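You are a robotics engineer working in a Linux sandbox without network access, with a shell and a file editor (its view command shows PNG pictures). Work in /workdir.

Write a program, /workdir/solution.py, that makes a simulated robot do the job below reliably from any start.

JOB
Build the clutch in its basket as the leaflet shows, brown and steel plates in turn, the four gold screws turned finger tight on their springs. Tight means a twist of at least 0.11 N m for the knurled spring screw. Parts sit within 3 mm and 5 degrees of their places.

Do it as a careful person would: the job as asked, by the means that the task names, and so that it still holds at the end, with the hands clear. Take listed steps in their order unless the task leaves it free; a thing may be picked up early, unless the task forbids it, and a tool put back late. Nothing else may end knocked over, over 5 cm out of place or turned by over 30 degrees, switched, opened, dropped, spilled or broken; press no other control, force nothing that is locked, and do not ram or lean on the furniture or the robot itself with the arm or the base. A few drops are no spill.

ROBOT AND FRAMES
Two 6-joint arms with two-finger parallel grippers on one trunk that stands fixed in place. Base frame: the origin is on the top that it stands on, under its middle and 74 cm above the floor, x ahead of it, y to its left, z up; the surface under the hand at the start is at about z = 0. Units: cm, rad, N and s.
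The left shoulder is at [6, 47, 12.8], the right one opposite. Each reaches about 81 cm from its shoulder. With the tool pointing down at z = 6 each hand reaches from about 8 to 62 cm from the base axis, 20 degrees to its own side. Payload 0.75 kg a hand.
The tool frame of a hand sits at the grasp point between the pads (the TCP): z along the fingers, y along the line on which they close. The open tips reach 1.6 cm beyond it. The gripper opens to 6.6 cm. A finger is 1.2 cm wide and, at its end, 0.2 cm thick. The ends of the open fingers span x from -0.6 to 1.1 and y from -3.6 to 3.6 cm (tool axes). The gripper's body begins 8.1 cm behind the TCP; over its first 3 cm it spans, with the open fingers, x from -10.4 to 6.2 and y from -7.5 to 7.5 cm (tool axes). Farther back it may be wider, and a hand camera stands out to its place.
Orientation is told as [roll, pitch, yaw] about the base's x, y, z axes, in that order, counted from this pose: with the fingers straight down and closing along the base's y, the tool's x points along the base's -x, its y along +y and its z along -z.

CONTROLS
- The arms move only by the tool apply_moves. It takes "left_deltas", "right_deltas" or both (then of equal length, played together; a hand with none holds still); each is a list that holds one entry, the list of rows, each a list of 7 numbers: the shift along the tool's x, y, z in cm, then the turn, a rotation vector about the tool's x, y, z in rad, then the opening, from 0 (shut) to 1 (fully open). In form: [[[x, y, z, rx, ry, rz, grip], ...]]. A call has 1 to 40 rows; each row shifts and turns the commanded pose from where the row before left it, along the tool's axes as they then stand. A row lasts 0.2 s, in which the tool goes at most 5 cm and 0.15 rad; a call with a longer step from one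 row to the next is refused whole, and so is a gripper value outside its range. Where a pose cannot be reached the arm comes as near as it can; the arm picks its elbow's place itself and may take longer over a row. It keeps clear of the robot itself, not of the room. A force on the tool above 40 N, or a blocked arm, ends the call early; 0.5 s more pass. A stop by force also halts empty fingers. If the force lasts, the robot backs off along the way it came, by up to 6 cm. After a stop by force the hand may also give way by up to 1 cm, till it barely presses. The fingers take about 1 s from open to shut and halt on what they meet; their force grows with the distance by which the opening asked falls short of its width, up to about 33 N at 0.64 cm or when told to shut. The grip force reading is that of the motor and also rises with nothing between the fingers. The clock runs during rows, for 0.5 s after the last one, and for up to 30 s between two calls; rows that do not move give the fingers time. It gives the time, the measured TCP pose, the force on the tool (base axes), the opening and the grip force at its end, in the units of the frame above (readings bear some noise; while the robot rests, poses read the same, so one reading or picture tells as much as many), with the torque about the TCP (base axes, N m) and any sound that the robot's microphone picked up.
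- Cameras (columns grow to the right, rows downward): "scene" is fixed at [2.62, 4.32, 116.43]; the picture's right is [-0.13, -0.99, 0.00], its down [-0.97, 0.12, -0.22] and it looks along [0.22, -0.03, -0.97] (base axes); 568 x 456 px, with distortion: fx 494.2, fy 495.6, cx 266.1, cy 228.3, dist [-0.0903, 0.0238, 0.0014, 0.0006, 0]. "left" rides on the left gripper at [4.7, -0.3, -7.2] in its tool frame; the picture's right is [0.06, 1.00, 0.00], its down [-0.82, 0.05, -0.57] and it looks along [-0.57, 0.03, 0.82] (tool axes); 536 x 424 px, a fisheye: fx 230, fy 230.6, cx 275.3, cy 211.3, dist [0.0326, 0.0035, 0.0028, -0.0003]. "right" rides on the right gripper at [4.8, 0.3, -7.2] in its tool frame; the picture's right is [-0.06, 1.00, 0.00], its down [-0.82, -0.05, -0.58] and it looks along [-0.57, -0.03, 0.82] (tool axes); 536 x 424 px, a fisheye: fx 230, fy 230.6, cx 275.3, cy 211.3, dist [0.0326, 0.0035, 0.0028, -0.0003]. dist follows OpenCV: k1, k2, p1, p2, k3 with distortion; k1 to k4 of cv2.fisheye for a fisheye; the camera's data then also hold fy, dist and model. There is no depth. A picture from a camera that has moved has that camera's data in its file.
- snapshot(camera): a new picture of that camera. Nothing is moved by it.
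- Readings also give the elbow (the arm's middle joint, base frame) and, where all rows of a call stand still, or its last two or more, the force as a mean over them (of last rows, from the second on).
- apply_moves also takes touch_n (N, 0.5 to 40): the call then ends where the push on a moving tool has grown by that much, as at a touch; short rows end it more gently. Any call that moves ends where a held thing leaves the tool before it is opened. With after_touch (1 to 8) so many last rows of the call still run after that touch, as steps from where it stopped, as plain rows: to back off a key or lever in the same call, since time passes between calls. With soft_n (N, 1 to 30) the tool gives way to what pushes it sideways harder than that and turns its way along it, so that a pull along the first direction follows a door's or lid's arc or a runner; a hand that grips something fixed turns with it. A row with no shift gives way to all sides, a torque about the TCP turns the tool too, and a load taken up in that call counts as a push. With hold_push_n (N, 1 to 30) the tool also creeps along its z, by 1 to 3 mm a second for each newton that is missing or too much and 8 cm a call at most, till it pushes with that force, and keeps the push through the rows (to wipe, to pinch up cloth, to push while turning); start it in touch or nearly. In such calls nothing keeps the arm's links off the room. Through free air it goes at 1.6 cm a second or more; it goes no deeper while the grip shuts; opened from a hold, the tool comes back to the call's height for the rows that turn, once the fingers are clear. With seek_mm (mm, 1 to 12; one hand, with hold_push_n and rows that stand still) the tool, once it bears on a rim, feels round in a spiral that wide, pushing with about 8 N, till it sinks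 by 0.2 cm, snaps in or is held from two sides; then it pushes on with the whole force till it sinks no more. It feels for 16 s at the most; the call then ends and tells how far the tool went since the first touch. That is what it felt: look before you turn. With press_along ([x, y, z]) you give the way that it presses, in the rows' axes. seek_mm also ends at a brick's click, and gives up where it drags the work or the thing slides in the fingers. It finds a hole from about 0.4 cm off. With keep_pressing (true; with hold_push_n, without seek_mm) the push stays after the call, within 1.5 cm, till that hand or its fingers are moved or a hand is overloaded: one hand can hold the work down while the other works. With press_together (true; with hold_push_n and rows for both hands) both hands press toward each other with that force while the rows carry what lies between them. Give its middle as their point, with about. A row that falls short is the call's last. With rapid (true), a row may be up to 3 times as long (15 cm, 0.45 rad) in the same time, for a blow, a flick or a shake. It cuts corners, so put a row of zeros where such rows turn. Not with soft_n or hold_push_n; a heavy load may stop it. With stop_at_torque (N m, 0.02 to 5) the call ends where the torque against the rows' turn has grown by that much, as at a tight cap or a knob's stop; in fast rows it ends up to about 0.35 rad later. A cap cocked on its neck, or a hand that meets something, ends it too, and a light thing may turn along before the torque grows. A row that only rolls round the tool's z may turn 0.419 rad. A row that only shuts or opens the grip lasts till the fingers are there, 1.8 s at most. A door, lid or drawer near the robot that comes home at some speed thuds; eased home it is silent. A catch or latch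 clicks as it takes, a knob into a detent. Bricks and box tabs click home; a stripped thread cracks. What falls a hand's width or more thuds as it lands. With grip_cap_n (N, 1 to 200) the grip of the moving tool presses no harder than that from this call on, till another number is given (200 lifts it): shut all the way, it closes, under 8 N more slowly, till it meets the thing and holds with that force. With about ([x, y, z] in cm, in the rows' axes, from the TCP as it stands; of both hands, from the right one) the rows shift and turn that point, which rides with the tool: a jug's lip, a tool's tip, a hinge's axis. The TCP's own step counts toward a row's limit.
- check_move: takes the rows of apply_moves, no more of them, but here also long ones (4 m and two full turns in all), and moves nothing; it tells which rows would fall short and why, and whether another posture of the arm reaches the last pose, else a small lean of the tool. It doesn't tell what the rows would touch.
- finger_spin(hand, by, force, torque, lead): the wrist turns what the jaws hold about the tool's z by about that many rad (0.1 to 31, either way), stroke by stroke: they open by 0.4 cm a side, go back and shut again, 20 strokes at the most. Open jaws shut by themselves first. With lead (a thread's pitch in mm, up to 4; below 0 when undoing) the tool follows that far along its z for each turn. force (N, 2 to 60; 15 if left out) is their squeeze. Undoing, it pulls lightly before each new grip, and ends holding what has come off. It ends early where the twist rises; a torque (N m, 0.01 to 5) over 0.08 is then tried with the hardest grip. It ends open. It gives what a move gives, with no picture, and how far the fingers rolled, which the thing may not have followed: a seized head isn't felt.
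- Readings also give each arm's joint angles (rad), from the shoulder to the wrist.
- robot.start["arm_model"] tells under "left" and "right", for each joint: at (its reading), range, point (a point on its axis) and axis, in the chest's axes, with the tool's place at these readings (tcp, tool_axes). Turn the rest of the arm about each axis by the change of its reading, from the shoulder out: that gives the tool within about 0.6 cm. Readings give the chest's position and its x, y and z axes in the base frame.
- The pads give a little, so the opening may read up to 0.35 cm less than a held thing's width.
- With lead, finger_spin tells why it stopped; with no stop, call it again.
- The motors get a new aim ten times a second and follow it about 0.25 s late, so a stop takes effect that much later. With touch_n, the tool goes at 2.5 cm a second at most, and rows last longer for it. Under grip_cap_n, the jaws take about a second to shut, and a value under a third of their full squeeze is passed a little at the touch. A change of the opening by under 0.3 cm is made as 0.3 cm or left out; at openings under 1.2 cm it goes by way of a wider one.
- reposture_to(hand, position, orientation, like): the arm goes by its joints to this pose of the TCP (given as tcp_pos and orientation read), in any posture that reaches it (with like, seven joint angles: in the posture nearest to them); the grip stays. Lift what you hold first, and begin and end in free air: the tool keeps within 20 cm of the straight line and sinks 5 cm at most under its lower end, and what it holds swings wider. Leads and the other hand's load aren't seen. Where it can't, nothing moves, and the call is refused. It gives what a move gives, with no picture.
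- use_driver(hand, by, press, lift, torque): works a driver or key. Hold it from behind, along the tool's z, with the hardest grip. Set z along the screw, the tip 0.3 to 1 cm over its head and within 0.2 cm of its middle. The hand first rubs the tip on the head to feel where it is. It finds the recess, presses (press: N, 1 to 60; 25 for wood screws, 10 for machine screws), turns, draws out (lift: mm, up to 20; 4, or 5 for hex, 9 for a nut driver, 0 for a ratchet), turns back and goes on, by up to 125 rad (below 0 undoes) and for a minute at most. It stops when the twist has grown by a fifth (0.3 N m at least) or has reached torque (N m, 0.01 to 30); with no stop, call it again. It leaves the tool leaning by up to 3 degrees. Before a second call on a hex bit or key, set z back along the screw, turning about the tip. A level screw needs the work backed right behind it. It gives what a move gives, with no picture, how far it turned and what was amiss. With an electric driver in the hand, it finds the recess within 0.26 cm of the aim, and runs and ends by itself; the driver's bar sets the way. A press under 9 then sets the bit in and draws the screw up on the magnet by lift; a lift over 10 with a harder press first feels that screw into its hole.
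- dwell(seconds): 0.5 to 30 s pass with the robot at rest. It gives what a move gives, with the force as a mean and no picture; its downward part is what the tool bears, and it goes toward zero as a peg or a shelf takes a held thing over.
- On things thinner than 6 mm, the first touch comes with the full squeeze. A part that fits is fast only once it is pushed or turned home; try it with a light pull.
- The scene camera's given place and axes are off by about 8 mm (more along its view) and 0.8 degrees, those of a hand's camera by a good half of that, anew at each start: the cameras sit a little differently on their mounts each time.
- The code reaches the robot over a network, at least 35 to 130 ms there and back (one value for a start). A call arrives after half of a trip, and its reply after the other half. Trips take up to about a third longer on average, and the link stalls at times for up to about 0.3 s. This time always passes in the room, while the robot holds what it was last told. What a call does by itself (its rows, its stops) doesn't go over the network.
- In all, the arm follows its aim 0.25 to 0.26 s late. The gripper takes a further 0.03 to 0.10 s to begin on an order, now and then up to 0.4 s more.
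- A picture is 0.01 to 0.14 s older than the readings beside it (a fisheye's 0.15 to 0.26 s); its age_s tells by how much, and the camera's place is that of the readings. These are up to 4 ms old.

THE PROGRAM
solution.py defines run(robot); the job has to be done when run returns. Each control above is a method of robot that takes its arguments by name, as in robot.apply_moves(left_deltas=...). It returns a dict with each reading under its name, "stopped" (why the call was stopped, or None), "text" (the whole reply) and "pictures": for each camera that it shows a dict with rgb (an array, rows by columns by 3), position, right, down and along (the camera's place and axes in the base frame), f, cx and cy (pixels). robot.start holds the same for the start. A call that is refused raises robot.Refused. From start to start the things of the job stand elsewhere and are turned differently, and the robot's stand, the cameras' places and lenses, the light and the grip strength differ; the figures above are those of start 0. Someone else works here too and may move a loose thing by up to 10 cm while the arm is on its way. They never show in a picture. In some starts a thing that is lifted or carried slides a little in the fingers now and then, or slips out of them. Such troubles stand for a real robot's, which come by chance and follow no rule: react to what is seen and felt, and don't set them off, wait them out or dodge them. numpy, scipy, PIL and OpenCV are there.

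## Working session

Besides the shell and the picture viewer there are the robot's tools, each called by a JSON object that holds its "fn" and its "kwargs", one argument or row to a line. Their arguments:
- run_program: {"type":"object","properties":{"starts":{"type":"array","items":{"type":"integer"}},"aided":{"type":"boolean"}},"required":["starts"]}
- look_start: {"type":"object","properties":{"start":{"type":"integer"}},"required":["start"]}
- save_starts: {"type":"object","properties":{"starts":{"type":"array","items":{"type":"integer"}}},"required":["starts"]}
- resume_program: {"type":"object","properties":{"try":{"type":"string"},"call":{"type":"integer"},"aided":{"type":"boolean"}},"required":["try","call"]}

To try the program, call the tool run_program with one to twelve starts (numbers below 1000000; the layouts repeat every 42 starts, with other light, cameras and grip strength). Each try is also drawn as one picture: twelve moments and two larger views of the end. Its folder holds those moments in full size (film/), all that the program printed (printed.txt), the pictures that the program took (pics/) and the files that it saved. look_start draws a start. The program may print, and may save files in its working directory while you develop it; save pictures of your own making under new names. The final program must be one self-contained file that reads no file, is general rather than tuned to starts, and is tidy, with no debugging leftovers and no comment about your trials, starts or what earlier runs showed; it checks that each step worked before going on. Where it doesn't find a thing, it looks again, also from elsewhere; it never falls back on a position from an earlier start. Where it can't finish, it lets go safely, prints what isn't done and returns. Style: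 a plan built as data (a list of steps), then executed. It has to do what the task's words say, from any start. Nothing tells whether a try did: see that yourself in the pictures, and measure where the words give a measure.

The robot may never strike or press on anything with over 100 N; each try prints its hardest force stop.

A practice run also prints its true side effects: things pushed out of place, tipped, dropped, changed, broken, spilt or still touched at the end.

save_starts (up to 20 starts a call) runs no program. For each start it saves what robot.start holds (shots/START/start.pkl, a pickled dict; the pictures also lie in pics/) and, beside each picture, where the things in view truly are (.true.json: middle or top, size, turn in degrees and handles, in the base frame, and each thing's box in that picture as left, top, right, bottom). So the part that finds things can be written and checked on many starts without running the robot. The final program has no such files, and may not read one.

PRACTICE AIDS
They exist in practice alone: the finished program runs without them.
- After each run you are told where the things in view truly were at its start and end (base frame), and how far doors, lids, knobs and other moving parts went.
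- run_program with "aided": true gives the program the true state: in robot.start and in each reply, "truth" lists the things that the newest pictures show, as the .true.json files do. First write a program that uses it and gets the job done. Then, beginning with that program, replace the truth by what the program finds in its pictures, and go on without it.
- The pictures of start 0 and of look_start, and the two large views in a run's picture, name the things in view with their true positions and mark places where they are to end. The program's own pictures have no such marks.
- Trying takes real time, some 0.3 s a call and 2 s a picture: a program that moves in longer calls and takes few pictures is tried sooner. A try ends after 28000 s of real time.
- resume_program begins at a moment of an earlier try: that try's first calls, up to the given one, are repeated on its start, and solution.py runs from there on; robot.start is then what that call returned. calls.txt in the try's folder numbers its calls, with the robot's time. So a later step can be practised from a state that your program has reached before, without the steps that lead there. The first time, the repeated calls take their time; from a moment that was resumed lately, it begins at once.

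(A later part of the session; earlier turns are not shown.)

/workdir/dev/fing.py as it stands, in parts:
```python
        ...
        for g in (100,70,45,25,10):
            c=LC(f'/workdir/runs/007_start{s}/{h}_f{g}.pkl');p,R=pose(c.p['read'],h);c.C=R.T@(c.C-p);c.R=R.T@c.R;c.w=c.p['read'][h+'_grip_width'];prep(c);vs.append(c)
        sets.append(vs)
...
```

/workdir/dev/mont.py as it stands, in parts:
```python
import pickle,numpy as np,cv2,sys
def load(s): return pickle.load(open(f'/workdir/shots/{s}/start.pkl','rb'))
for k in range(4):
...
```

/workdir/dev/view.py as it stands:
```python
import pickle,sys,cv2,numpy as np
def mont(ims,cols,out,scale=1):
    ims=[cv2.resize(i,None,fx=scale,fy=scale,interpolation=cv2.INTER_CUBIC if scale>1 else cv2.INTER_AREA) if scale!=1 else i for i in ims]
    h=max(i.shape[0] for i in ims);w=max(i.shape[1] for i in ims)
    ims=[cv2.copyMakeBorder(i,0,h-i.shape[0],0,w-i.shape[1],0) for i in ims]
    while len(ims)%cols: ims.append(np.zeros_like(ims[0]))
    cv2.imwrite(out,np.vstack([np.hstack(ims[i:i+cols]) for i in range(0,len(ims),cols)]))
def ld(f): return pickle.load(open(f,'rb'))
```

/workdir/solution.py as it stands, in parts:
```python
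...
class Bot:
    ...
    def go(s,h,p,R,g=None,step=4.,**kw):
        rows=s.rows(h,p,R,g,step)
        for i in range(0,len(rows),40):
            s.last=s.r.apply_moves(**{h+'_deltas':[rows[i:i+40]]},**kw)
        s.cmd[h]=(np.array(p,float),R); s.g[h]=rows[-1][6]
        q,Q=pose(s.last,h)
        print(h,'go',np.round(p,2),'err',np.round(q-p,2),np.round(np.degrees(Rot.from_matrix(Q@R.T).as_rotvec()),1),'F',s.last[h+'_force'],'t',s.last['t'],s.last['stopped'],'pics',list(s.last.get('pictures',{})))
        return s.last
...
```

View /workdir/dev/a.png

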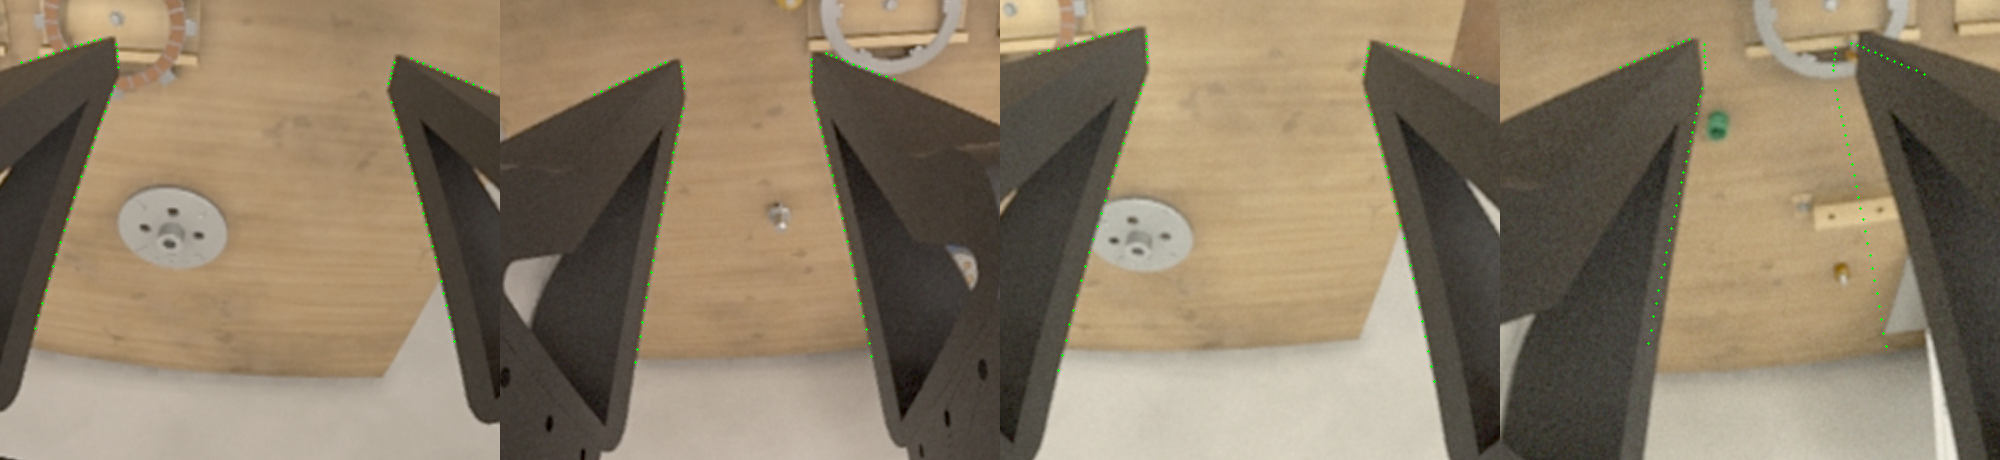

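```bash
mkdir -p /workdir/src; cd /workdir
cat > src/00_geometry.py <<'E'
"""Build the clutch pack: five plates, the lifter, the pressure plate, four springs and four screws.

The arms' readings are only roughly true, so every grasp and every insertion is steered by
fitting models of the parts to the hand cameras' pictures. Units: cm, rad, N.
"""
from dataclasses import dataclass

import cv2
import numpy as np
from scipy import ndimage
from scipy.optimize import least_squares
from scipy.spatial.transform import Rotation

X, Y, Z = np.eye(3)


class Trouble(Exception):
    """A step did not work out."""


# ---------------------------------------------------------------- poses (4 x 4 matrices)

def rot(vector):
    return cv2.Rodrigues(np.asarray(vector, float))[0]


def rotvec(matrix):
    return Rotation.from_matrix(matrix).as_rotvec()


def frame(axes=None, at=(0, 0, 0)):
    pose = np.eye(4)
    pose[:3, 3] = at
    if axes is not None:
        pose[:3, :3] = axes
    return pose


def shift(x, y, z):
    return frame(at=(x, y, z))


def yawed(angle):
    return frame(rot(angle * Z))


def inverse(pose):
    return frame(pose[:3, :3].T, -pose[:3, :3].T @ pose[:3, 3])


def carry(pose, points):
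    return np.asarray(points, float) @ pose[:3, :3].T + pose[:3, 3]


def nudge(six):
    return frame(rot(six[3:]), six[:3])


def difference(a, b):
    """Shift and turn from pose a to pose b, in the axes of a."""
    step = inverse(a) @ b
    return np.r_[step[:3, 3], rotvec(step[:3, :3])]


def blend(a, b, share):
    return a @ nudge(difference(a, b) * share)


def unit(vectors):
    return vectors / (np.linalg.norm(vectors, axis=-1, keepdims=True) + 1e-12)


def squared_up(matrix):
    u, _, v = np.linalg.svd(matrix)
    return u @ v


def heading(pose):
    return np.arctan2(pose[1, 0], pose[0, 0])


def lean(pose):
    """Angle between the pose's z and the vertical."""
    return np.arccos(np.clip(pose[2, 2], -1, 1))


def apart(a, b):
    """Level distance between two poses."""
    return np.hypot(*(a[:2, 3] - b[:2, 3]))


def wrapped(angle, period=2 * np.pi):
    return (angle + period / 2) % period - period / 2


def turn_onto(a, b):
    """The least rotation that takes unit vector a to unit vector b."""
    axis = np.cross(a, b)
    if np.linalg.norm(axis) < 1e-9:
        axis = np.cross(a, X if abs(a[0]) < 0.9 else Y)
    return rot(unit(axis) * np.arccos(np.clip(a @ b, -1, 1)))


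E
cat > src/10_camera.py <<'E'
# ---------------------------------------------------------------- pictures

class View:
    """A hand camera's picture with the place from which it was taken."""

    def __init__(self, picture, pose, white=(1, 1, 1)):
        self.pose = pose
        self.focal = np.array([picture["f"], picture.get("fy", picture["f"])])
        self.middle = np.array([picture["cx"], picture["cy"]])
        self.lens = np.array(picture["dist"], float)[:4]
        self.rgb = cv2.GaussianBlur(picture["rgb"].astype(np.float32), (0, 0), 0.6) * np.float32(white)
        self.clear = np.ones(self.rgb.shape[:2], np.float32)
        self.tool = None
        self.opening = None

    @property
    def eye(self):
        return self.pose[:3, 3]

    def stretch(self, angle):
        square = angle * angle
        k = self.lens
        return 1 + square * (k[0] + square * (k[1] + square * (k[2] + square * k[3])))

    def project(self, points):
        local = (np.asarray(points, float) - self.eye) @ self.pose[:3, :3]
        radius = np.hypot(local[..., 0], local[..., 1]) + 1e-12
        angle = np.arctan2(radius, local[..., 2])
        return local[..., :2] * (angle * self.stretch(angle) / radius)[..., None] * self.focal + self.middle

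    def rays(self, pixels):
        flat = (np.asarray(pixels, float) - self.middle) / self.focal
        bent = np.hypot(flat[..., 0], flat[..., 1]) + 1e-12
        angle = bent
        for _ in range(6):
            angle = bent / self.stretch(angle)
        local = np.concatenate([flat * (np.sin(angle) / bent)[..., None], np.cos(angle)[..., None]], -1)
        return local @ self.pose[:3, :3].T

    def at_height(self, pixels, z):
        rays = self.rays(pixels)
        return self.eye + rays * ((z - self.eye[2]) / np.minimum(rays[..., 2], -1e-3))[..., None]

    def sample(self, image, pixels, smooth=cv2.INTER_LINEAR):
        pixels = np.asarray(pixels, np.float32)
        grid = pixels if pixels.ndim == 3 else pixels.reshape(1, -1, 2)
        values = cv2.remap(image, grid[..., 0], grid[..., 1], smooth)
        return values.reshape(pixels.shape[:-1] + image.shape[2:])

    def sees(self, points):
        return self.sample(self.clear, self.project(points)) > 0.5


@dataclass
class Edges:
    """Points on a model's edges; seen from outside, the body lies to the left of the direction."""
    points: np.ndarray
    directions: np.ndarray

    def __add__(self, other):
        return Edges(np.vstack([self.points, other.points]), np.vstack([self.directions, other.directions]))

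    def __len__(self):
        return len(self.points)

    def where(self, keep):
        return Edges(self.points[keep], self.directions[keep])

    def moved(self, pose):
        return Edges(carry(pose, self.points), self.directions @ pose[:3, :3].T)

    def reversed(self):
        return Edges(self.points, -self.directions)

    def mirrored(self):
        return self + Edges(self.points * [1, -1, 1], self.directions * [-1, 1, -1])

    def around(self, count, phase=0.0):
        return joined([self.moved(yawed(phase + 2 * np.pi * k / count)) for k in range(count)])


def joined(pieces):
    return Edges(np.vstack([e.points for e in pieces]), np.vstack([e.directions for e in pieces]))


def line(a, b, count, margin=0.12):
    a, b = np.array(a, float), np.array(b, float)
    return Edges(a + np.linspace(margin, 1 - margin, count)[:, None] * (b - a), np.tile(unit(b - a), (count, 1)))


def arc(radius, z, count, half=np.pi, centre=(0, 0)):
    angle = half * (2 * (np.arange(count) + 0.5) / count - 1)
    c, s = np.cos(angle), np.sin(angle)
    return Edges(np.c_[centre[0] + radius * c, centre[1] + radius * s, np.full(count, z)], np.c_[-s, c, 0 * c])


def edge_normals(view, edges):
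    """The edges' pixels, and there the unit vectors along the edge and out of the body."""
    pixels = view.project(edges.points)
    along = unit(view.project(edges.points + 0.01 * edges.directions) - pixels)
    return pixels, along, along[:, ::-1] * [-1, 1]


def find_edges(view, edges, reach, judge=None):
    """Search across each model edge for the picture's edge; judge(inner, outer) rates the colours beside it."""
    pixels, along, out = edge_normals(view, edges)
    steps = np.arange(-reach - 2.5, reach + 2.51, 0.5)
    across = pixels[:, None] + out[:, None] * steps[:, None]
    profile = sum(view.sample(view.rgb, across + side * along[:, None], cv2.INTER_CUBIC) for side in (-1, 0, 1)) / 3
    slope = np.linalg.norm(profile[:, 5:-3] - profile[:, 3:-5], axis=2)
    before, here, after = slope[:, :-2], slope[:, 1:-1], slope[:, 2:]
    steps = steps[5:-5]
    score = np.minimum(here, 25) * ((here > before) & (here >= after) & (here > 3.5))
    if judge is not None:
        score = score * judge(profile[:, 1:-9], profile[:, 9:-1])
    rows, best = np.arange(len(pixels)), (score * np.exp(-0.8 * (steps / reach) ** 2)).argmax(1)
    before, here, after = before[rows, best], here[rows, best], after[rows, best]
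    offset = steps[best] + np.clip(0.25 * (before - after) / np.minimum(before - 2 * here + after, -1e-6), -0.3, 0.3)
    return pixels + out * offset[:, None], out, np.clip(score[rows, best] / 12, 0, 1)


@dataclass
class Fit:
    pose: np.ndarray
    support: float
    count: int
    spread: np.ndarray


def fit_edges(views, outline, pose, sigma, reaches, prior=None):
    """Refine a pose so that outline(view, pose), a list of (edges, judge), meets the pictures' edges.

    sigma is the uncertainty of the prior pose: shifts along and turns about its own axes.
    """
    prior = pose if prior is None else prior
    stiffness = np.diag(1 / np.square(sigma))
    normal, support, count = stiffness, 0.0, 0
    for reach in reaches:
        found = [(view, edges.points, *find_edges(view, edges.moved(pose), reach, judge))
                 for view in views for edges, judge in outline(view, pose) if len(edges)]
        if not found:
            return Fit(pose, 0.0, 0, np.array(sigma, float))
        trust = np.concatenate([entry[4] for entry in found])

        def misses(trial):
            return np.concatenate([((view.project(carry(trial, points)) - seen) * out).sum(1)
                                   for view, points, seen, out, _ in found])

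        miss = misses(pose)
        slopes = np.stack([(misses(pose @ nudge(step)) - miss) / 1e-4 for step in 1e-4 * np.eye(6)], 1)
        step, off = np.zeros(6), difference(prior, pose)
        for width in np.geomspace(max(reach, 1.0), max(reach / 5, 0.35), 5):
            weight = trust / (1 + ((miss + slopes @ step) / width) ** 2) / max(0.6, reach / 3) ** 2
            normal = slopes.T @ (slopes * weight[:, None]) + stiffness
            step = -np.linalg.solve(normal, slopes.T @ (weight * miss) + stiffness @ off)
        pose = pose @ nudge(step)
        count = len(trust)
        support = float(np.mean((trust > 0.25) & (np.abs(miss + slopes @ step) < 0.9)))
    return Fit(pose, support, count, np.sqrt(np.diag(np.linalg.inv(normal))))


E
cat > dev/lib.py <<'E'
import glob,pickle,sys,json,time
sys.path.insert(0,'/workdir/dev')
from view import mont,ld
for _f in sorted(glob.glob('/workdir/src/*.py')): exec(compile(open(_f).read(),_f,'exec'),globals())
np.set_printoptions(precision=3,suppress=True,linewidth=160)
def read_tool(r,h): return frame(Rotation.from_euler('xyz',r[h+'_orientation']).as_matrix()@np.diag([-1.,1,-1]),r[h+'_tcp_pos'])
def read_cam(p): return frame(squared_up(np.array([p['right'],p['down'],p['along']]).T),p['position'])
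def overlay(v,pts,sc=3,pad=12,gam=.8,cols=((0,255,0),(255,0,255),(0,255,255),(255,255,0))):
    im=cv2.resize((255*np.clip(v.rgb[:,:,::-1]/255.,0,1)**gam).astype(np.uint8),None,fx=sc,fy=sc,interpolation=cv2.INTER_CUBIC)
    if not isinstance(pts,list): pts=[pts]
    al=[]
    for k,P in enumerate(pts):
        if not len(P): continue
        uv=v.project(P);al.append(uv)
        for p in (uv+.5)*sc-.5: cv2.circle(im,tuple(np.round(p).astype(int)),1,cols[k%len(cols)],-1)
    if pad is None or not al: return im[::-1,::-1]
    uv=np.vstack(al);a=np.maximum((uv.min(0)-pad)*sc,0).astype(int);b=((uv.max(0)+pad)*sc).astype(int)
    return im[a[1]:b[1],a[0]:b[0]][::-1,::-1]
E
cat > dev/fing3.py <<'E'
from lib import *
def FE(w):
    A=np.array([.743,0,2.086]);B=np.array([-.233,0,2.068])
    e=line(B,A,5,.2)+line((-2.455,.614,-4),B,24,.06)+line(A+[0,.182,0],(1.279,1.349,-.6),12,.1)
    return e.reversed().moved(shift(0,w/2,0)).mirrored()
def darker(a,b): return np.clip((b.sum(-1)/(a.sum(-1)+1)-1.15)*3,0,1)
out=[]
for s in list(range(45))+[84,85]:
    st=ld(f'/workdir/shots/{s}/start.pkl')
    for h in('left','right'):
        p=st['pictures'][h];v=View(p,inverse(read_tool(st,h))@read_cam(p));e=FE(st[h+'_grip_width'])
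        g=np.log(v.rgb.mean(2)+10);uv,_,n=edge_normals(v,e)
        G=np.stack(np.meshgrid(*[np.arange(-1.3,1.31,.13)]*3),-1).reshape(-1,3);uv=v.project(e.points+G[:,None])
        sc=np.clip(v.sample(g,uv+2*n)-v.sample(g,uv-2*n),-.3,.5).mean(1)
        f=fit_edges([v],lambda v,T:[(e,darker)],shift(*G[sc.argmax()]),[.4]*3+[.008]*3,(4,2,1.5),np.eye(4))
        out.append(np.r_[difference(np.eye(4),f.pose),f.support,sc.max(),inverse(f.pose)[:3,:3]@v.eye+inverse(f.pose)[:3,3]-v.eye])
out=np.array(out);print('mean',out.mean(0));print('std',out.std(0));print('min',out.min(0));print('max',out.max(0));print(f.spread)
E
cd dev; time python3 fing3.py
```

```text
mean [ 0.156  0.012 -0.531  0.002 -0.     0.001  0.985  0.491 -0.16  -0.028  0.529]
std [0.42  0.245 0.482 0.005 0.004 0.005 0.036 0.019 0.416 0.239 0.483]
min [-0.807 -0.589 -1.386 -0.008 -0.01  -0.013  0.671  0.328 -1.24  -0.535 -1.232]
max [1.293 0.524 1.223 0.016 0.012 0.018 1.    0.5   0.79  0.512 1.371]
[0.006 0.008 0.017 0.003 0.003 0.002]
real	0m5.746s
user	0m5.487s
sys	0m0.647s
```

```bash
cd /workdir && ls -la . dev src runs && cat src/00_geometry.py
```

```text
.:
total 44
drwxr-xr-x  8 agent agent 4096 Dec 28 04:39 .
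drwxr-xr-x 22 root  root  4096 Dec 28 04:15 ..
drwxr-xr-x  2 agent agent 4096 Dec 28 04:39 dev
drwxr-xr-x  2 agent agent 4096 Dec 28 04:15 pics
drwxr-xr-x  8 agent agent 4096 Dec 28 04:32 runs
drwxr-xr-x 49 agent agent 4096 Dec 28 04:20 shots
-rw-r--r--  1 agent agent 5410 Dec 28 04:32 solution.py
drwxr-xr-x  2 agent agent 4096 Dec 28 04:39 src
drwxr-xr-x  3 agent agent 4096 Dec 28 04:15 start0

dev:
total 119052
drwxr-xr-x 2 agent agent     4096 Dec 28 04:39 .
drwxr-xr-x 8 agent agent     4096 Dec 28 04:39 ..
-rw-r--r-- 1 agent agent  1022548 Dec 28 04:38 a.png
-rw-r--r-- 1 agent agent   912101 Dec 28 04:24 b.png
-rw-r--r-- 1 agent agent     1975 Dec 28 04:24 ba0.py
-rw-r--r-- 1 agent agent     1613 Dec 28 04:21 base.py
-rw-r--r-- 1 agent agent     1578 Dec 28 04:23 cam.py
-rw-r--r-- 1 agent agent  4136674 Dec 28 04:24 cams0.pkl
-rw-r--r-- 1 agent agent     1030 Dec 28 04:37 fing.py
-rw-r--r-- 1 agent agent     2952 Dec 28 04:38 fing2.py
-rw-r--r-- 1 agent agent     1144 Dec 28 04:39 fing3.py
-rw-r--r-- 1 agent agent     1388 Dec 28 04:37 fric.py
-rw-r--r-- 1 agent agent 21864880 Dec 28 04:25 g1.pkl
-rw-r--r-- 1 agent agent 80092720 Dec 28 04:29 g2.pkl
-rw-r--r-- 1 agent agent     6639 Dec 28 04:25 geo.py
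-rw-r--r-- 1 agent agent     3508 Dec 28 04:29 geo2.py
-rw-r--r-- 1 agent agent     1304 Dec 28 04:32 kin.py
-rw-r--r-- 1 agent agent     1161 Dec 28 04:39 lib.py
-rw-r--r-- 1 agent agent  3419293 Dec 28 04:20 m0.png
-rw-r--r-- 1 agent agent  3347228 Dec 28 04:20 m1.png
-rw-r--r-- 1 agent agent  3391968 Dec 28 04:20 m2.png
-rw-r--r-- 1 agent agent  3450956 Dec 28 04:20 m3.png
-rw-r--r-- 1 agent agent      839 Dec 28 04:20 mont.py
-rw-r--r-- 1 agent agent   153207 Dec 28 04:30 steps.pkl
-rw-r--r-- 1 agent agent      824 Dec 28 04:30 steps.py
-rw-r--r-- 1 agent agent      559 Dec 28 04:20 truth.py
-rw-r--r-- 1 agent agent    24352 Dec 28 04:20 truth.txt
-rw-r--r-- 1 agent agent      543 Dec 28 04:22 view.py

runs:
total 32
drwxr-xr-x 8 agent agent 4096 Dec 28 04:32 .
drwxr-xr-x 8 agent agent 4096 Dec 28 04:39 ..
drwxr-xr-x 3 agent agent 4096 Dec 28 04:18 002_start1
drwxr-xr-x 4 agent agent 4096 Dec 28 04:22 005_start0
drwxr-xr-x 4 agent agent 4096 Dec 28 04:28 006_start0
drwxr-xr-x 4 agent agent 4096 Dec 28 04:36 007_start0
drwxr-xr-x 4 agent agent 4096 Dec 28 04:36 007_start15
drwxr-xr-x 4 agent agent 4096 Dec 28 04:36 007_start21

src:
total 20
drwxr-xr-x 2 agent agent 4096 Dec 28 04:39 .
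drwxr-xr-x 8 agent agent 4096 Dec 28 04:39 ..
-rw-r--r-- 1 agent agent 2355 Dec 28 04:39 00_geometry.py
-rw-r--r-- 1 agent agent 6991 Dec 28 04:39 10_camera.py
"""Build the clutch pack: five plates, the lifter, the pressure plate, four springs and four screws.

The arms' readings are only roughly true, so every grasp and every insertion is steered by
fitting models of the parts to the hand cameras' pictures. Units: cm, rad, N.
"""
from dataclasses import dataclass

import cv2
import numpy as np
from scipy import ndimage
from scipy.optimize import least_squares
from scipy.spatial.transform import Rotation

X, Y, Z = np.eye(3)


class Trouble(Exception):
    """A step did not work out."""


# ---------------------------------------------------------------- poses (4 x 4 matrices)

def rot(vector):
    return cv2.Rodrigues(np.asarray(vector, float))[0]


def rotvec(matrix):
    return Rotation.from_matrix(matrix).as_rotvec()


def frame(axes=None, at=(0, 0, 0)):
    pose = np.eye(4)
    pose[:3, 3] = at
    if axes is not None:
        pose[:3, :3] = axes
    return pose


def shift(x, y, z):
    return frame(at=(x, y, z))


def yawed(angle):
    return frame(rot(angle * Z))


def inverse(pose):
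    return frame(pose[:3, :3].T, -pose[:3, :3].T @ pose[:3, 3])


def carry(pose, points):
    return np.asarray(points, float) @ pose[:3, :3].T + pose[:3, 3]


def nudge(six):
    return frame(rot(six[3:]), six[:3])


def difference(a, b):
    """Shift and turn from pose a to pose b, in the axes of a."""
    step = inverse(a) @ b
    return np.r_[step[:3, 3], rotvec(step[:3, :3])]


def blend(a, b, share):
    return a @ nudge(difference(a, b) * share)


def unit(vectors):
    return vectors / (np.linalg.norm(vectors, axis=-1, keepdims=True) + 1e-12)


def squared_up(matrix):
    u, _, v = np.linalg.svd(matrix)
    return u @ v


def heading(pose):
    return np.arctan2(pose[1, 0], pose[0, 0])


def lean(pose):
    """Angle between the pose's z and the vertical."""
    return np.arccos(np.clip(pose[2, 2], -1, 1))


def apart(a, b):
    """Level distance between two poses."""
    return np.hypot(*(a[:2, 3] - b[:2, 3]))


def wrapped(angle, period=2 * np.pi):
    return (angle + period / 2) % period - period / 2


def turn_onto(a, b):
    """The least rotation that takes unit vector a to unit vector b."""
    axis = np.cross(a, b)
    if np.linalg.norm(axis) < 1e-9:
        axis = np.cross(a, X if abs(a[0]) < 0.9 else Y)
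    return rot(unit(axis) * np.arccos(np.clip(a @ b, -1, 1)))
```

```bash
cd /workdir && cat src/10_camera.py && cat dev/lib.py && cat dev/kin.py && cat solution.py
```

```text
# ---------------------------------------------------------------- pictures

class View:
    """A hand camera's picture with the place from which it was taken."""

    def __init__(self, picture, pose, white=(1, 1, 1)):
        self.pose = pose
        self.focal = np.array([picture["f"], picture.get("fy", picture["f"])])
        self.middle = np.array([picture["cx"], picture["cy"]])
        self.lens = np.array(picture["dist"], float)[:4]
        self.rgb = cv2.GaussianBlur(picture["rgb"].astype(np.float32), (0, 0), 0.6) * np.float32(white)
        self.clear = np.ones(self.rgb.shape[:2], np.float32)
        self.tool = None
        self.opening = None

    @property
    def eye(self):
        return self.pose[:3, 3]

    def stretch(self, angle):
        square = angle * angle
        k = self.lens
        return 1 + square * (k[0] + square * (k[1] + square * (k[2] + square * k[3])))

    def project(self, points):
        local = (np.asarray(points, float) - self.eye) @ self.pose[:3, :3]
        radius = np.hypot(local[..., 0], local[..., 1]) + 1e-12
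        angle = np.arctan2(radius, local[..., 2])
        return local[..., :2] * (angle * self.stretch(angle) / radius)[..., None] * self.focal + self.middle

    def rays(self, pixels):
        flat = (np.asarray(pixels, float) - self.middle) / self.focal
        bent = np.hypot(flat[..., 0], flat[..., 1]) + 1e-12
        angle = bent
        for _ in range(6):
            angle = bent / self.stretch(angle)
        local = np.concatenate([flat * (np.sin(angle) / bent)[..., None], np.cos(angle)[..., None]], -1)
        return local @ self.pose[:3, :3].T

    def at_height(self, pixels, z):
        rays = self.rays(pixels)
        return self.eye + rays * ((z - self.eye[2]) / np.minimum(rays[..., 2], -1e-3))[..., None]

    def sample(self, image, pixels, smooth=cv2.INTER_LINEAR):
        pixels = np.asarray(pixels, np.float32)
        grid = pixels if pixels.ndim == 3 else pixels.reshape(1, -1, 2)
        values = cv2.remap(image, grid[..., 0], grid[..., 1], smooth)
        return values.reshape(pixels.shape[:-1] + image.shape[2:])

    def sees(self, points):
        return self.sample(self.clear, self.project(points)) > 0.5


@dataclass
class Edges:
    """Points on a model's edges; seen from outside, the body lies to the left of the direction."""
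    points: np.ndarray
    directions: np.ndarray

    def __add__(self, other):
        return Edges(np.vstack([self.points, other.points]), np.vstack([self.directions, other.directions]))

    def __len__(self):
        return len(self.points)

    def where(self, keep):
        return Edges(self.points[keep], self.directions[keep])

    def moved(self, pose):
        return Edges(carry(pose, self.points), self.directions @ pose[:3, :3].T)

    def reversed(self):
        return Edges(self.points, -self.directions)

    def mirrored(self):
        return self + Edges(self.points * [1, -1, 1], self.directions * [-1, 1, -1])

    def around(self, count, phase=0.0):
        return joined([self.moved(yawed(phase + 2 * np.pi * k / count)) for k in range(count)])


def joined(pieces):
    return Edges(np.vstack([e.points for e in pieces]), np.vstack([e.directions for e in pieces]))


def line(a, b, count, margin=0.12):
    a, b = np.array(a, float), np.array(b, float)
    return Edges(a + np.linspace(margin, 1 - margin, count)[:, None] * (b - a), np.tile(unit(b - a), (count, 1)))


def arc(radius, z, count, half=np.pi, centre=(0, 0)):
    angle = half * (2 * (np.arange(count) + 0.5) / count - 1)
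    c, s = np.cos(angle), np.sin(angle)
    return Edges(np.c_[centre[0] + radius * c, centre[1] + radius * s, np.full(count, z)], np.c_[-s, c, 0 * c])


def edge_normals(view, edges):
    """The edges' pixels, and there the unit vectors along the edge and out of the body."""
    pixels = view.project(edges.points)
    along = unit(view.project(edges.points + 0.01 * edges.directions) - pixels)
    return pixels, along, along[:, ::-1] * [-1, 1]


def find_edges(view, edges, reach, judge=None):
    """Search across each model edge for the picture's edge; judge(inner, outer) rates the colours beside it."""
    pixels, along, out = edge_normals(view, edges)
    steps = np.arange(-reach - 2.5, reach + 2.51, 0.5)
    across = pixels[:, None] + out[:, None] * steps[:, None]
    profile = sum(view.sample(view.rgb, across + side * along[:, None], cv2.INTER_CUBIC) for side in (-1, 0, 1)) / 3
    slope = np.linalg.norm(profile[:, 5:-3] - profile[:, 3:-5], axis=2)
    before, here, after = slope[:, :-2], slope[:, 1:-1], slope[:, 2:]
    steps = steps[5:-5]
    score = np.minimum(here, 25) * ((here > before) & (here >= after) & (here > 3.5))
    if judge is not None:
        score = score * judge(profile[:, 1:-9], profile[:, 9:-1])
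    rows, best = np.arange(len(pixels)), (score * np.exp(-0.8 * (steps / reach) ** 2)).argmax(1)
    before, here, after = before[rows, best], here[rows, best], after[rows, best]
    offset = steps[best] + np.clip(0.25 * (before - after) / np.minimum(before - 2 * here + after, -1e-6), -0.3, 0.3)
    return pixels + out * offset[:, None], out, np.clip(score[rows, best] / 12, 0, 1)


@dataclass
class Fit:
    pose: np.ndarray
    support: float
    count: int
    spread: np.ndarray


def fit_edges(views, outline, pose, sigma, reaches, prior=None):
    """Refine a pose so that outline(view, pose), a list of (edges, judge), meets the pictures' edges.

    sigma is the uncertainty of the prior pose: shifts along and turns about its own axes.
    """
    prior = pose if prior is None else prior
    stiffness = np.diag(1 / np.square(sigma))
    normal, support, count = stiffness, 0.0, 0
    for reach in reaches:
        found = [(view, edges.points, *find_edges(view, edges.moved(pose), reach, judge))
                 for view in views for edges, judge in outline(view, pose) if len(edges)]
        if not found:
            return Fit(pose, 0.0, 0, np.array(sigma, float))
        trust = np.concatenate([entry[4] for entry in found])

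        def misses(trial):
            return np.concatenate([((view.project(carry(trial, points)) - seen) * out).sum(1)
                                   for view, points, seen, out, _ in found])

        miss = misses(pose)
        slopes = np.stack([(misses(pose @ nudge(step)) - miss) / 1e-4 for step in 1e-4 * np.eye(6)], 1)
        step, off = np.zeros(6), difference(prior, pose)
        for width in np.geomspace(max(reach, 1.0), max(reach / 5, 0.35), 5):
            weight = trust / (1 + ((miss + slopes @ step) / width) ** 2) / max(0.6, reach / 3) ** 2
            normal = slopes.T @ (slopes * weight[:, None]) + stiffness
            step = -np.linalg.solve(normal, slopes.T @ (weight * miss) + stiffness @ off)
        pose = pose @ nudge(step)
        count = len(trust)
        support = float(np.mean((trust > 0.25) & (np.abs(miss + slopes @ step) < 0.9)))
    return Fit(pose, support, count, np.sqrt(np.diag(np.linalg.inv(normal))))


import glob,pickle,sys,json,time
sys.path.insert(0,'/workdir/dev')
from view import mont,ld
for _f in sorted(glob.glob('/workdir/src/*.py')): exec(compile(open(_f).read(),_f,'exec'),globals())
np.set_printoptions(precision=3,suppress=True,linewidth=160)
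def read_tool(r,h): return frame(Rotation.from_euler('xyz',r[h+'_orientation']).as_matrix()@np.diag([-1.,1,-1]),r[h+'_tcp_pos'])
def read_cam(p): return frame(squared_up(np.array([p['right'],p['down'],p['along']]).T),p['position'])
def overlay(v,pts,sc=3,pad=12,gam=.8,cols=((0,255,0),(255,0,255),(0,255,255),(255,255,0))):
    im=cv2.resize((255*np.clip(v.rgb[:,:,::-1]/255.,0,1)**gam).astype(np.uint8),None,fx=sc,fy=sc,interpolation=cv2.INTER_CUBIC)
    if not isinstance(pts,list): pts=[pts]
    al=[]
    for k,P in enumerate(pts):
        if not len(P): continue
        uv=v.project(P);al.append(uv)
        for p in (uv+.5)*sc-.5: cv2.circle(im,tuple(np.round(p).astype(int)),1,cols[k%len(cols)],-1)
    if pad is None or not al: return im[::-1,::-1]
    uv=np.vstack(al);a=np.maximum((uv.min(0)-pad)*sc,0).astype(int);b=((uv.max(0)+pad)*sc).astype(int)
    return im[a[1]:b[1],a[0]:b[0]][::-1,::-1]
IDX=[0,1,3,4,5,6]
def rot(v):
    return cv2.Rodrigues(np.asarray(v,float))[0]
def rvec(R): return Rot.from_matrix(R).as_rotvec()
class Kin:
    def __init__(s,start,h):
        m=start['arm_model'][h]; o=np.array([0,0,12.8])
        s.q0=np.array(m['at'])[IDX]; s.lim=np.array(m['range'])[IDX]; s.P=np.array(m['point'])[IDX]+o
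        s.A=np.array(m['axis'])[IDX]; s.A/=np.linalg.norm(s.A,axis=1)[:,None]
        s.p=np.array(m['tcp'])+o; u,_,v=np.linalg.svd(np.array(m['tool_axes']).T); s.R=u@v
    def fk(s,q,full=False):
        R=np.eye(3);t=np.zeros(3);Ps=[];As=[]
        for P,A,d in zip(s.P,s.A,q-s.q0):
            Ps.append(R@P+t);As.append(R@A);E=rot(A*d);t=t+R@(P-E@P);R=R@E
        p=R@s.p+t
        if full: return p,R@s.R,np.array(Ps),np.array(As)
        return p,R@s.R
    def jac(s,q):
        p,R,P,A=s.fk(q,True); return p,R,np.vstack([np.cross(A,p-P).T,A.T])
    def ik(s,p,R,q):
        q=np.array(q,float)
        for _ in range(40):
            a,B,J=s.jac(q);e=np.r_[p-a,rvec(R@B.T)*20];J[3:]*=20
            if abs(e).max()<1e-4: return q if ((q>s.lim[:,0]+.03)&(q<s.lim[:,1]-.03)).all() and q[2]>.35 else None
            d=np.linalg.solve(J.T@J+1e-3*np.eye(6),J.T@e);q+=d*min(1,.4/abs(d).max())
        return None
def joints(r,h): return np.array(r[h+'_joint angles'])[IDX]
import numpy as np, cv2, pickle, json, time
from scipy.spatial.transform import Rotation as Rot
R0=np.diag([-1.,1.,-1.])
def rpy(o): return Rot.from_euler('xyz',o).as_matrix()@R0
def pose(r,h): return np.array(r[h+'_tcp_pos'],float), rpy(r[h+'_orientation'])
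class Bot:
    def __init__(s,robot):
        s.r=robot; s.last=robot.start; s.cmd={h:pose(robot.start,h) for h in('left','right')}; s.g={'left':1.,'right':1.}; s.n=0; s.log=[]
    def rows(s,h,p,R,g=None,step=4.,turn=.14):
        p0,Ra=s.cmd[h]; g=s.g[h] if g is None else g
        rv=Rot.from_matrix(Ra.T@R).as_rotvec(); d=np.array(p,float)-p0
        n=max(1,int(np.ceil(max(np.linalg.norm(d)/step,np.linalg.norm(rv)/turn))))
        out=[];Rc=Ra
        for i in range(n):
            out.append([*(Rc.T@d/n),*(rv/n),g]); Rc=Rc@Rot.from_rotvec(rv/n).as_matrix()
        return [[float(v) for v in r] for r in out]
    def go(s,h,p,R,g=None,step=4.,**kw):
        rows=s.rows(h,p,R,g,step)
        for i in range(0,len(rows),40):
            s.last=s.r.apply_moves(**{h+'_deltas':[rows[i:i+40]]},**kw)
        s.cmd[h]=(np.array(p,float),R); s.g[h]=rows[-1][6]
        q,Q=pose(s.last,h)
        print(h,'go',np.round(p,2),'err',np.round(q-p,2),np.round(np.degrees(Rot.from_matrix(Q@R.T).as_rotvec()),1),'F',s.last[h+'_force'],'t',s.last['t'],s.last['stopped'],'pics',list(s.last.get('pictures',{})))
        return s.last
    def snap(s,c,name):
        r=s.r.snapshot(camera=c); p=dict(r['pictures'][c]); p['read']={k:v for k,v in s.last.items() if k!='pictures'}; p['truth']=r.get('truth')
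        pickle.dump(p,open(name+'.pkl','wb')); return p
IDX=[0,1,3,4,5,6]
def rot(v):
    return cv2.Rodrigues(np.asarray(v,float))[0]
def rvec(R): return Rot.from_matrix(R).as_rotvec()
class Kin:
    def __init__(s,start,h):
        m=start['arm_model'][h]; o=np.array([0,0,12.8])
        s.q0=np.array(m['at'])[IDX]; s.lim=np.array(m['range'])[IDX]; s.P=np.array(m['point'])[IDX]+o
        s.A=np.array(m['axis'])[IDX]; s.A/=np.linalg.norm(s.A,axis=1)[:,None]
        s.p=np.array(m['tcp'])+o; u,_,v=np.linalg.svd(np.array(m['tool_axes']).T); s.R=u@v
    def fk(s,q,full=False):
        R=np.eye(3);t=np.zeros(3);Ps=[];As=[]
        for P,A,d in zip(s.P,s.A,q-s.q0):
            Ps.append(R@P+t);As.append(R@A);E=rot(A*d);t=t+R@(P-E@P);R=R@E
        p=R@s.p+t
        if full: return p,R@s.R,np.array(Ps),np.array(As)
        return p,R@s.R
    def jac(s,q):
        p,R,P,A=s.fk(q,True); return p,R,np.vstack([np.cross(A,p-P).T,A.T])
    def ik(s,p,R,q):
        q=np.array(q,float)
        for _ in range(40):
            a,B,J=s.jac(q);e=np.r_[p-a,rvec(R@B.T)*20];J[3:]*=20
            if abs(e).max()<1e-4: return q if ((q>s.lim[:,0]+.03)&(q<s.lim[:,1]-.03)).all() and q[2]>.35 else None
            d=np.linalg.solve(J.T@J+1e-3*np.eye(6),J.T@e);q+=d*min(1,.4/abs(d).max())
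        return None
def joints(r,h): return np.array(r[h+'_joint angles'])[IDX]
def look_pose(C,T,az):
    # tool pose whose camera is at C, with T about 20 deg above the optical axis
    pass
def run(robot):
    b=Bot(robot); K={h:Kin(robot.start,h) for h in('left','right')}; log=[]
    rng=np.random.default_rng(1)
    T=robot.start['truth']; br=[t['centre'] for t in T if 'brown' in t['name']]
    O=np.array([min(t[0] for t in br)+4.5,min(t[1] for t in br)-19,0])
    U={h:joints(robot.start,h) for h in K}
    def jgo(h,q,g=1.):
        n=int(np.ceil(max(abs(q-U[h]).max()/.07,1))); rows=[]
        for i in range(1,n+1):
            p,R=K[h].fk(U[h]+(q-U[h])*i/n); rows+=b.rows(h,p,R,g); b.cmd[h]=(p,R)
        rows+=[[0,0,0,0,0,0,g]]*2
        for i in range(0,len(rows),40): b.last=robot.apply_moves(**{h+'_deltas':[rows[i:i+40]]})
        log.append((h,U[h].copy(),q.copy(),{k:v for k,v in b.last.items() if k not in('pictures','truth')})); U[h]=q.copy()
        if b.last['stopped'] or abs(joints(b.last,h)-q).max()>.06: print('odd',h,q,joints(b.last,h),b.last['stopped'])
    def go(h,p,R,g=1.):
        q=K[h].ik(np.array(p,float),R,U[h]); assert q is not None,(h,p); jgo(h,q,g)
    def clear(h,q):
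        for t in np.linspace(0,1,12):
            p,R=K[h].fk(U[h]+(q-U[h])*t)
            for c in [(0,0,1.6),(6.2,7.5,-8),(6.2,-7.5,-8),(-10.4,7.5,-8),(-10.4,-7.5,-8)]:
                w=p+R@c
                if w[2]<(11 if np.hypot(*(w-O)[:2])<12 else 5) or (w[0]>O[0]+19+w[2]*.3) or np.hypot(*w[:2])<12: return False
        return True
    for h,s in(('left',1),('right',-1)): go(h,[22,s*45,25],rpy([0,0,0]))
    for h,s in(('right',-1),('left',1)):
        k=0
        for g in (1,.7,.45,.25,.1,0.,1):
            jgo(h,U[h],g); b.snap(h,f'{h}_f{int(g*100)}')
        while k<28:
            p=O+[rng.uniform(-16,14),s*rng.uniform(-4,32),rng.uniform(7,24)]
            tilt=rng.uniform(0,.9) if k%2 else 0; az=rng.uniform(-np.pi,np.pi)
            R=rot(tilt*np.array([np.cos(az),np.sin(az),0]))@rpy([0,0,rng.uniform(-np.pi,np.pi)])
            C=p+R@[4.7,0,-7.2]; d=R.T@(O+[0,0,3]-C); d/=np.linalg.norm(d)
            ang=np.degrees(np.arctan2(d[0],d[2]))
            if not(-28<ang<-2) or abs(d[1])>.7 or (R@d)[2]>-.5: continue
            q=K[h].ik(p,R,np.r_[U[h][:3],0,1.5,0])
            if q is None or q[4]<.3 or not clear(h,q): continue
            jgo(h,q); b.snap(h,f'{h}_k{k}'); k+=1
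        go(h,[O[0]-5,O[1]+s*20,22],rpy([0,0,0]))
        go(h,[22,s*45,25],rpy([0,0,0]))
    pickle.dump((log,O,robot.start['arm_model']),open('log.pkl','wb'))
```

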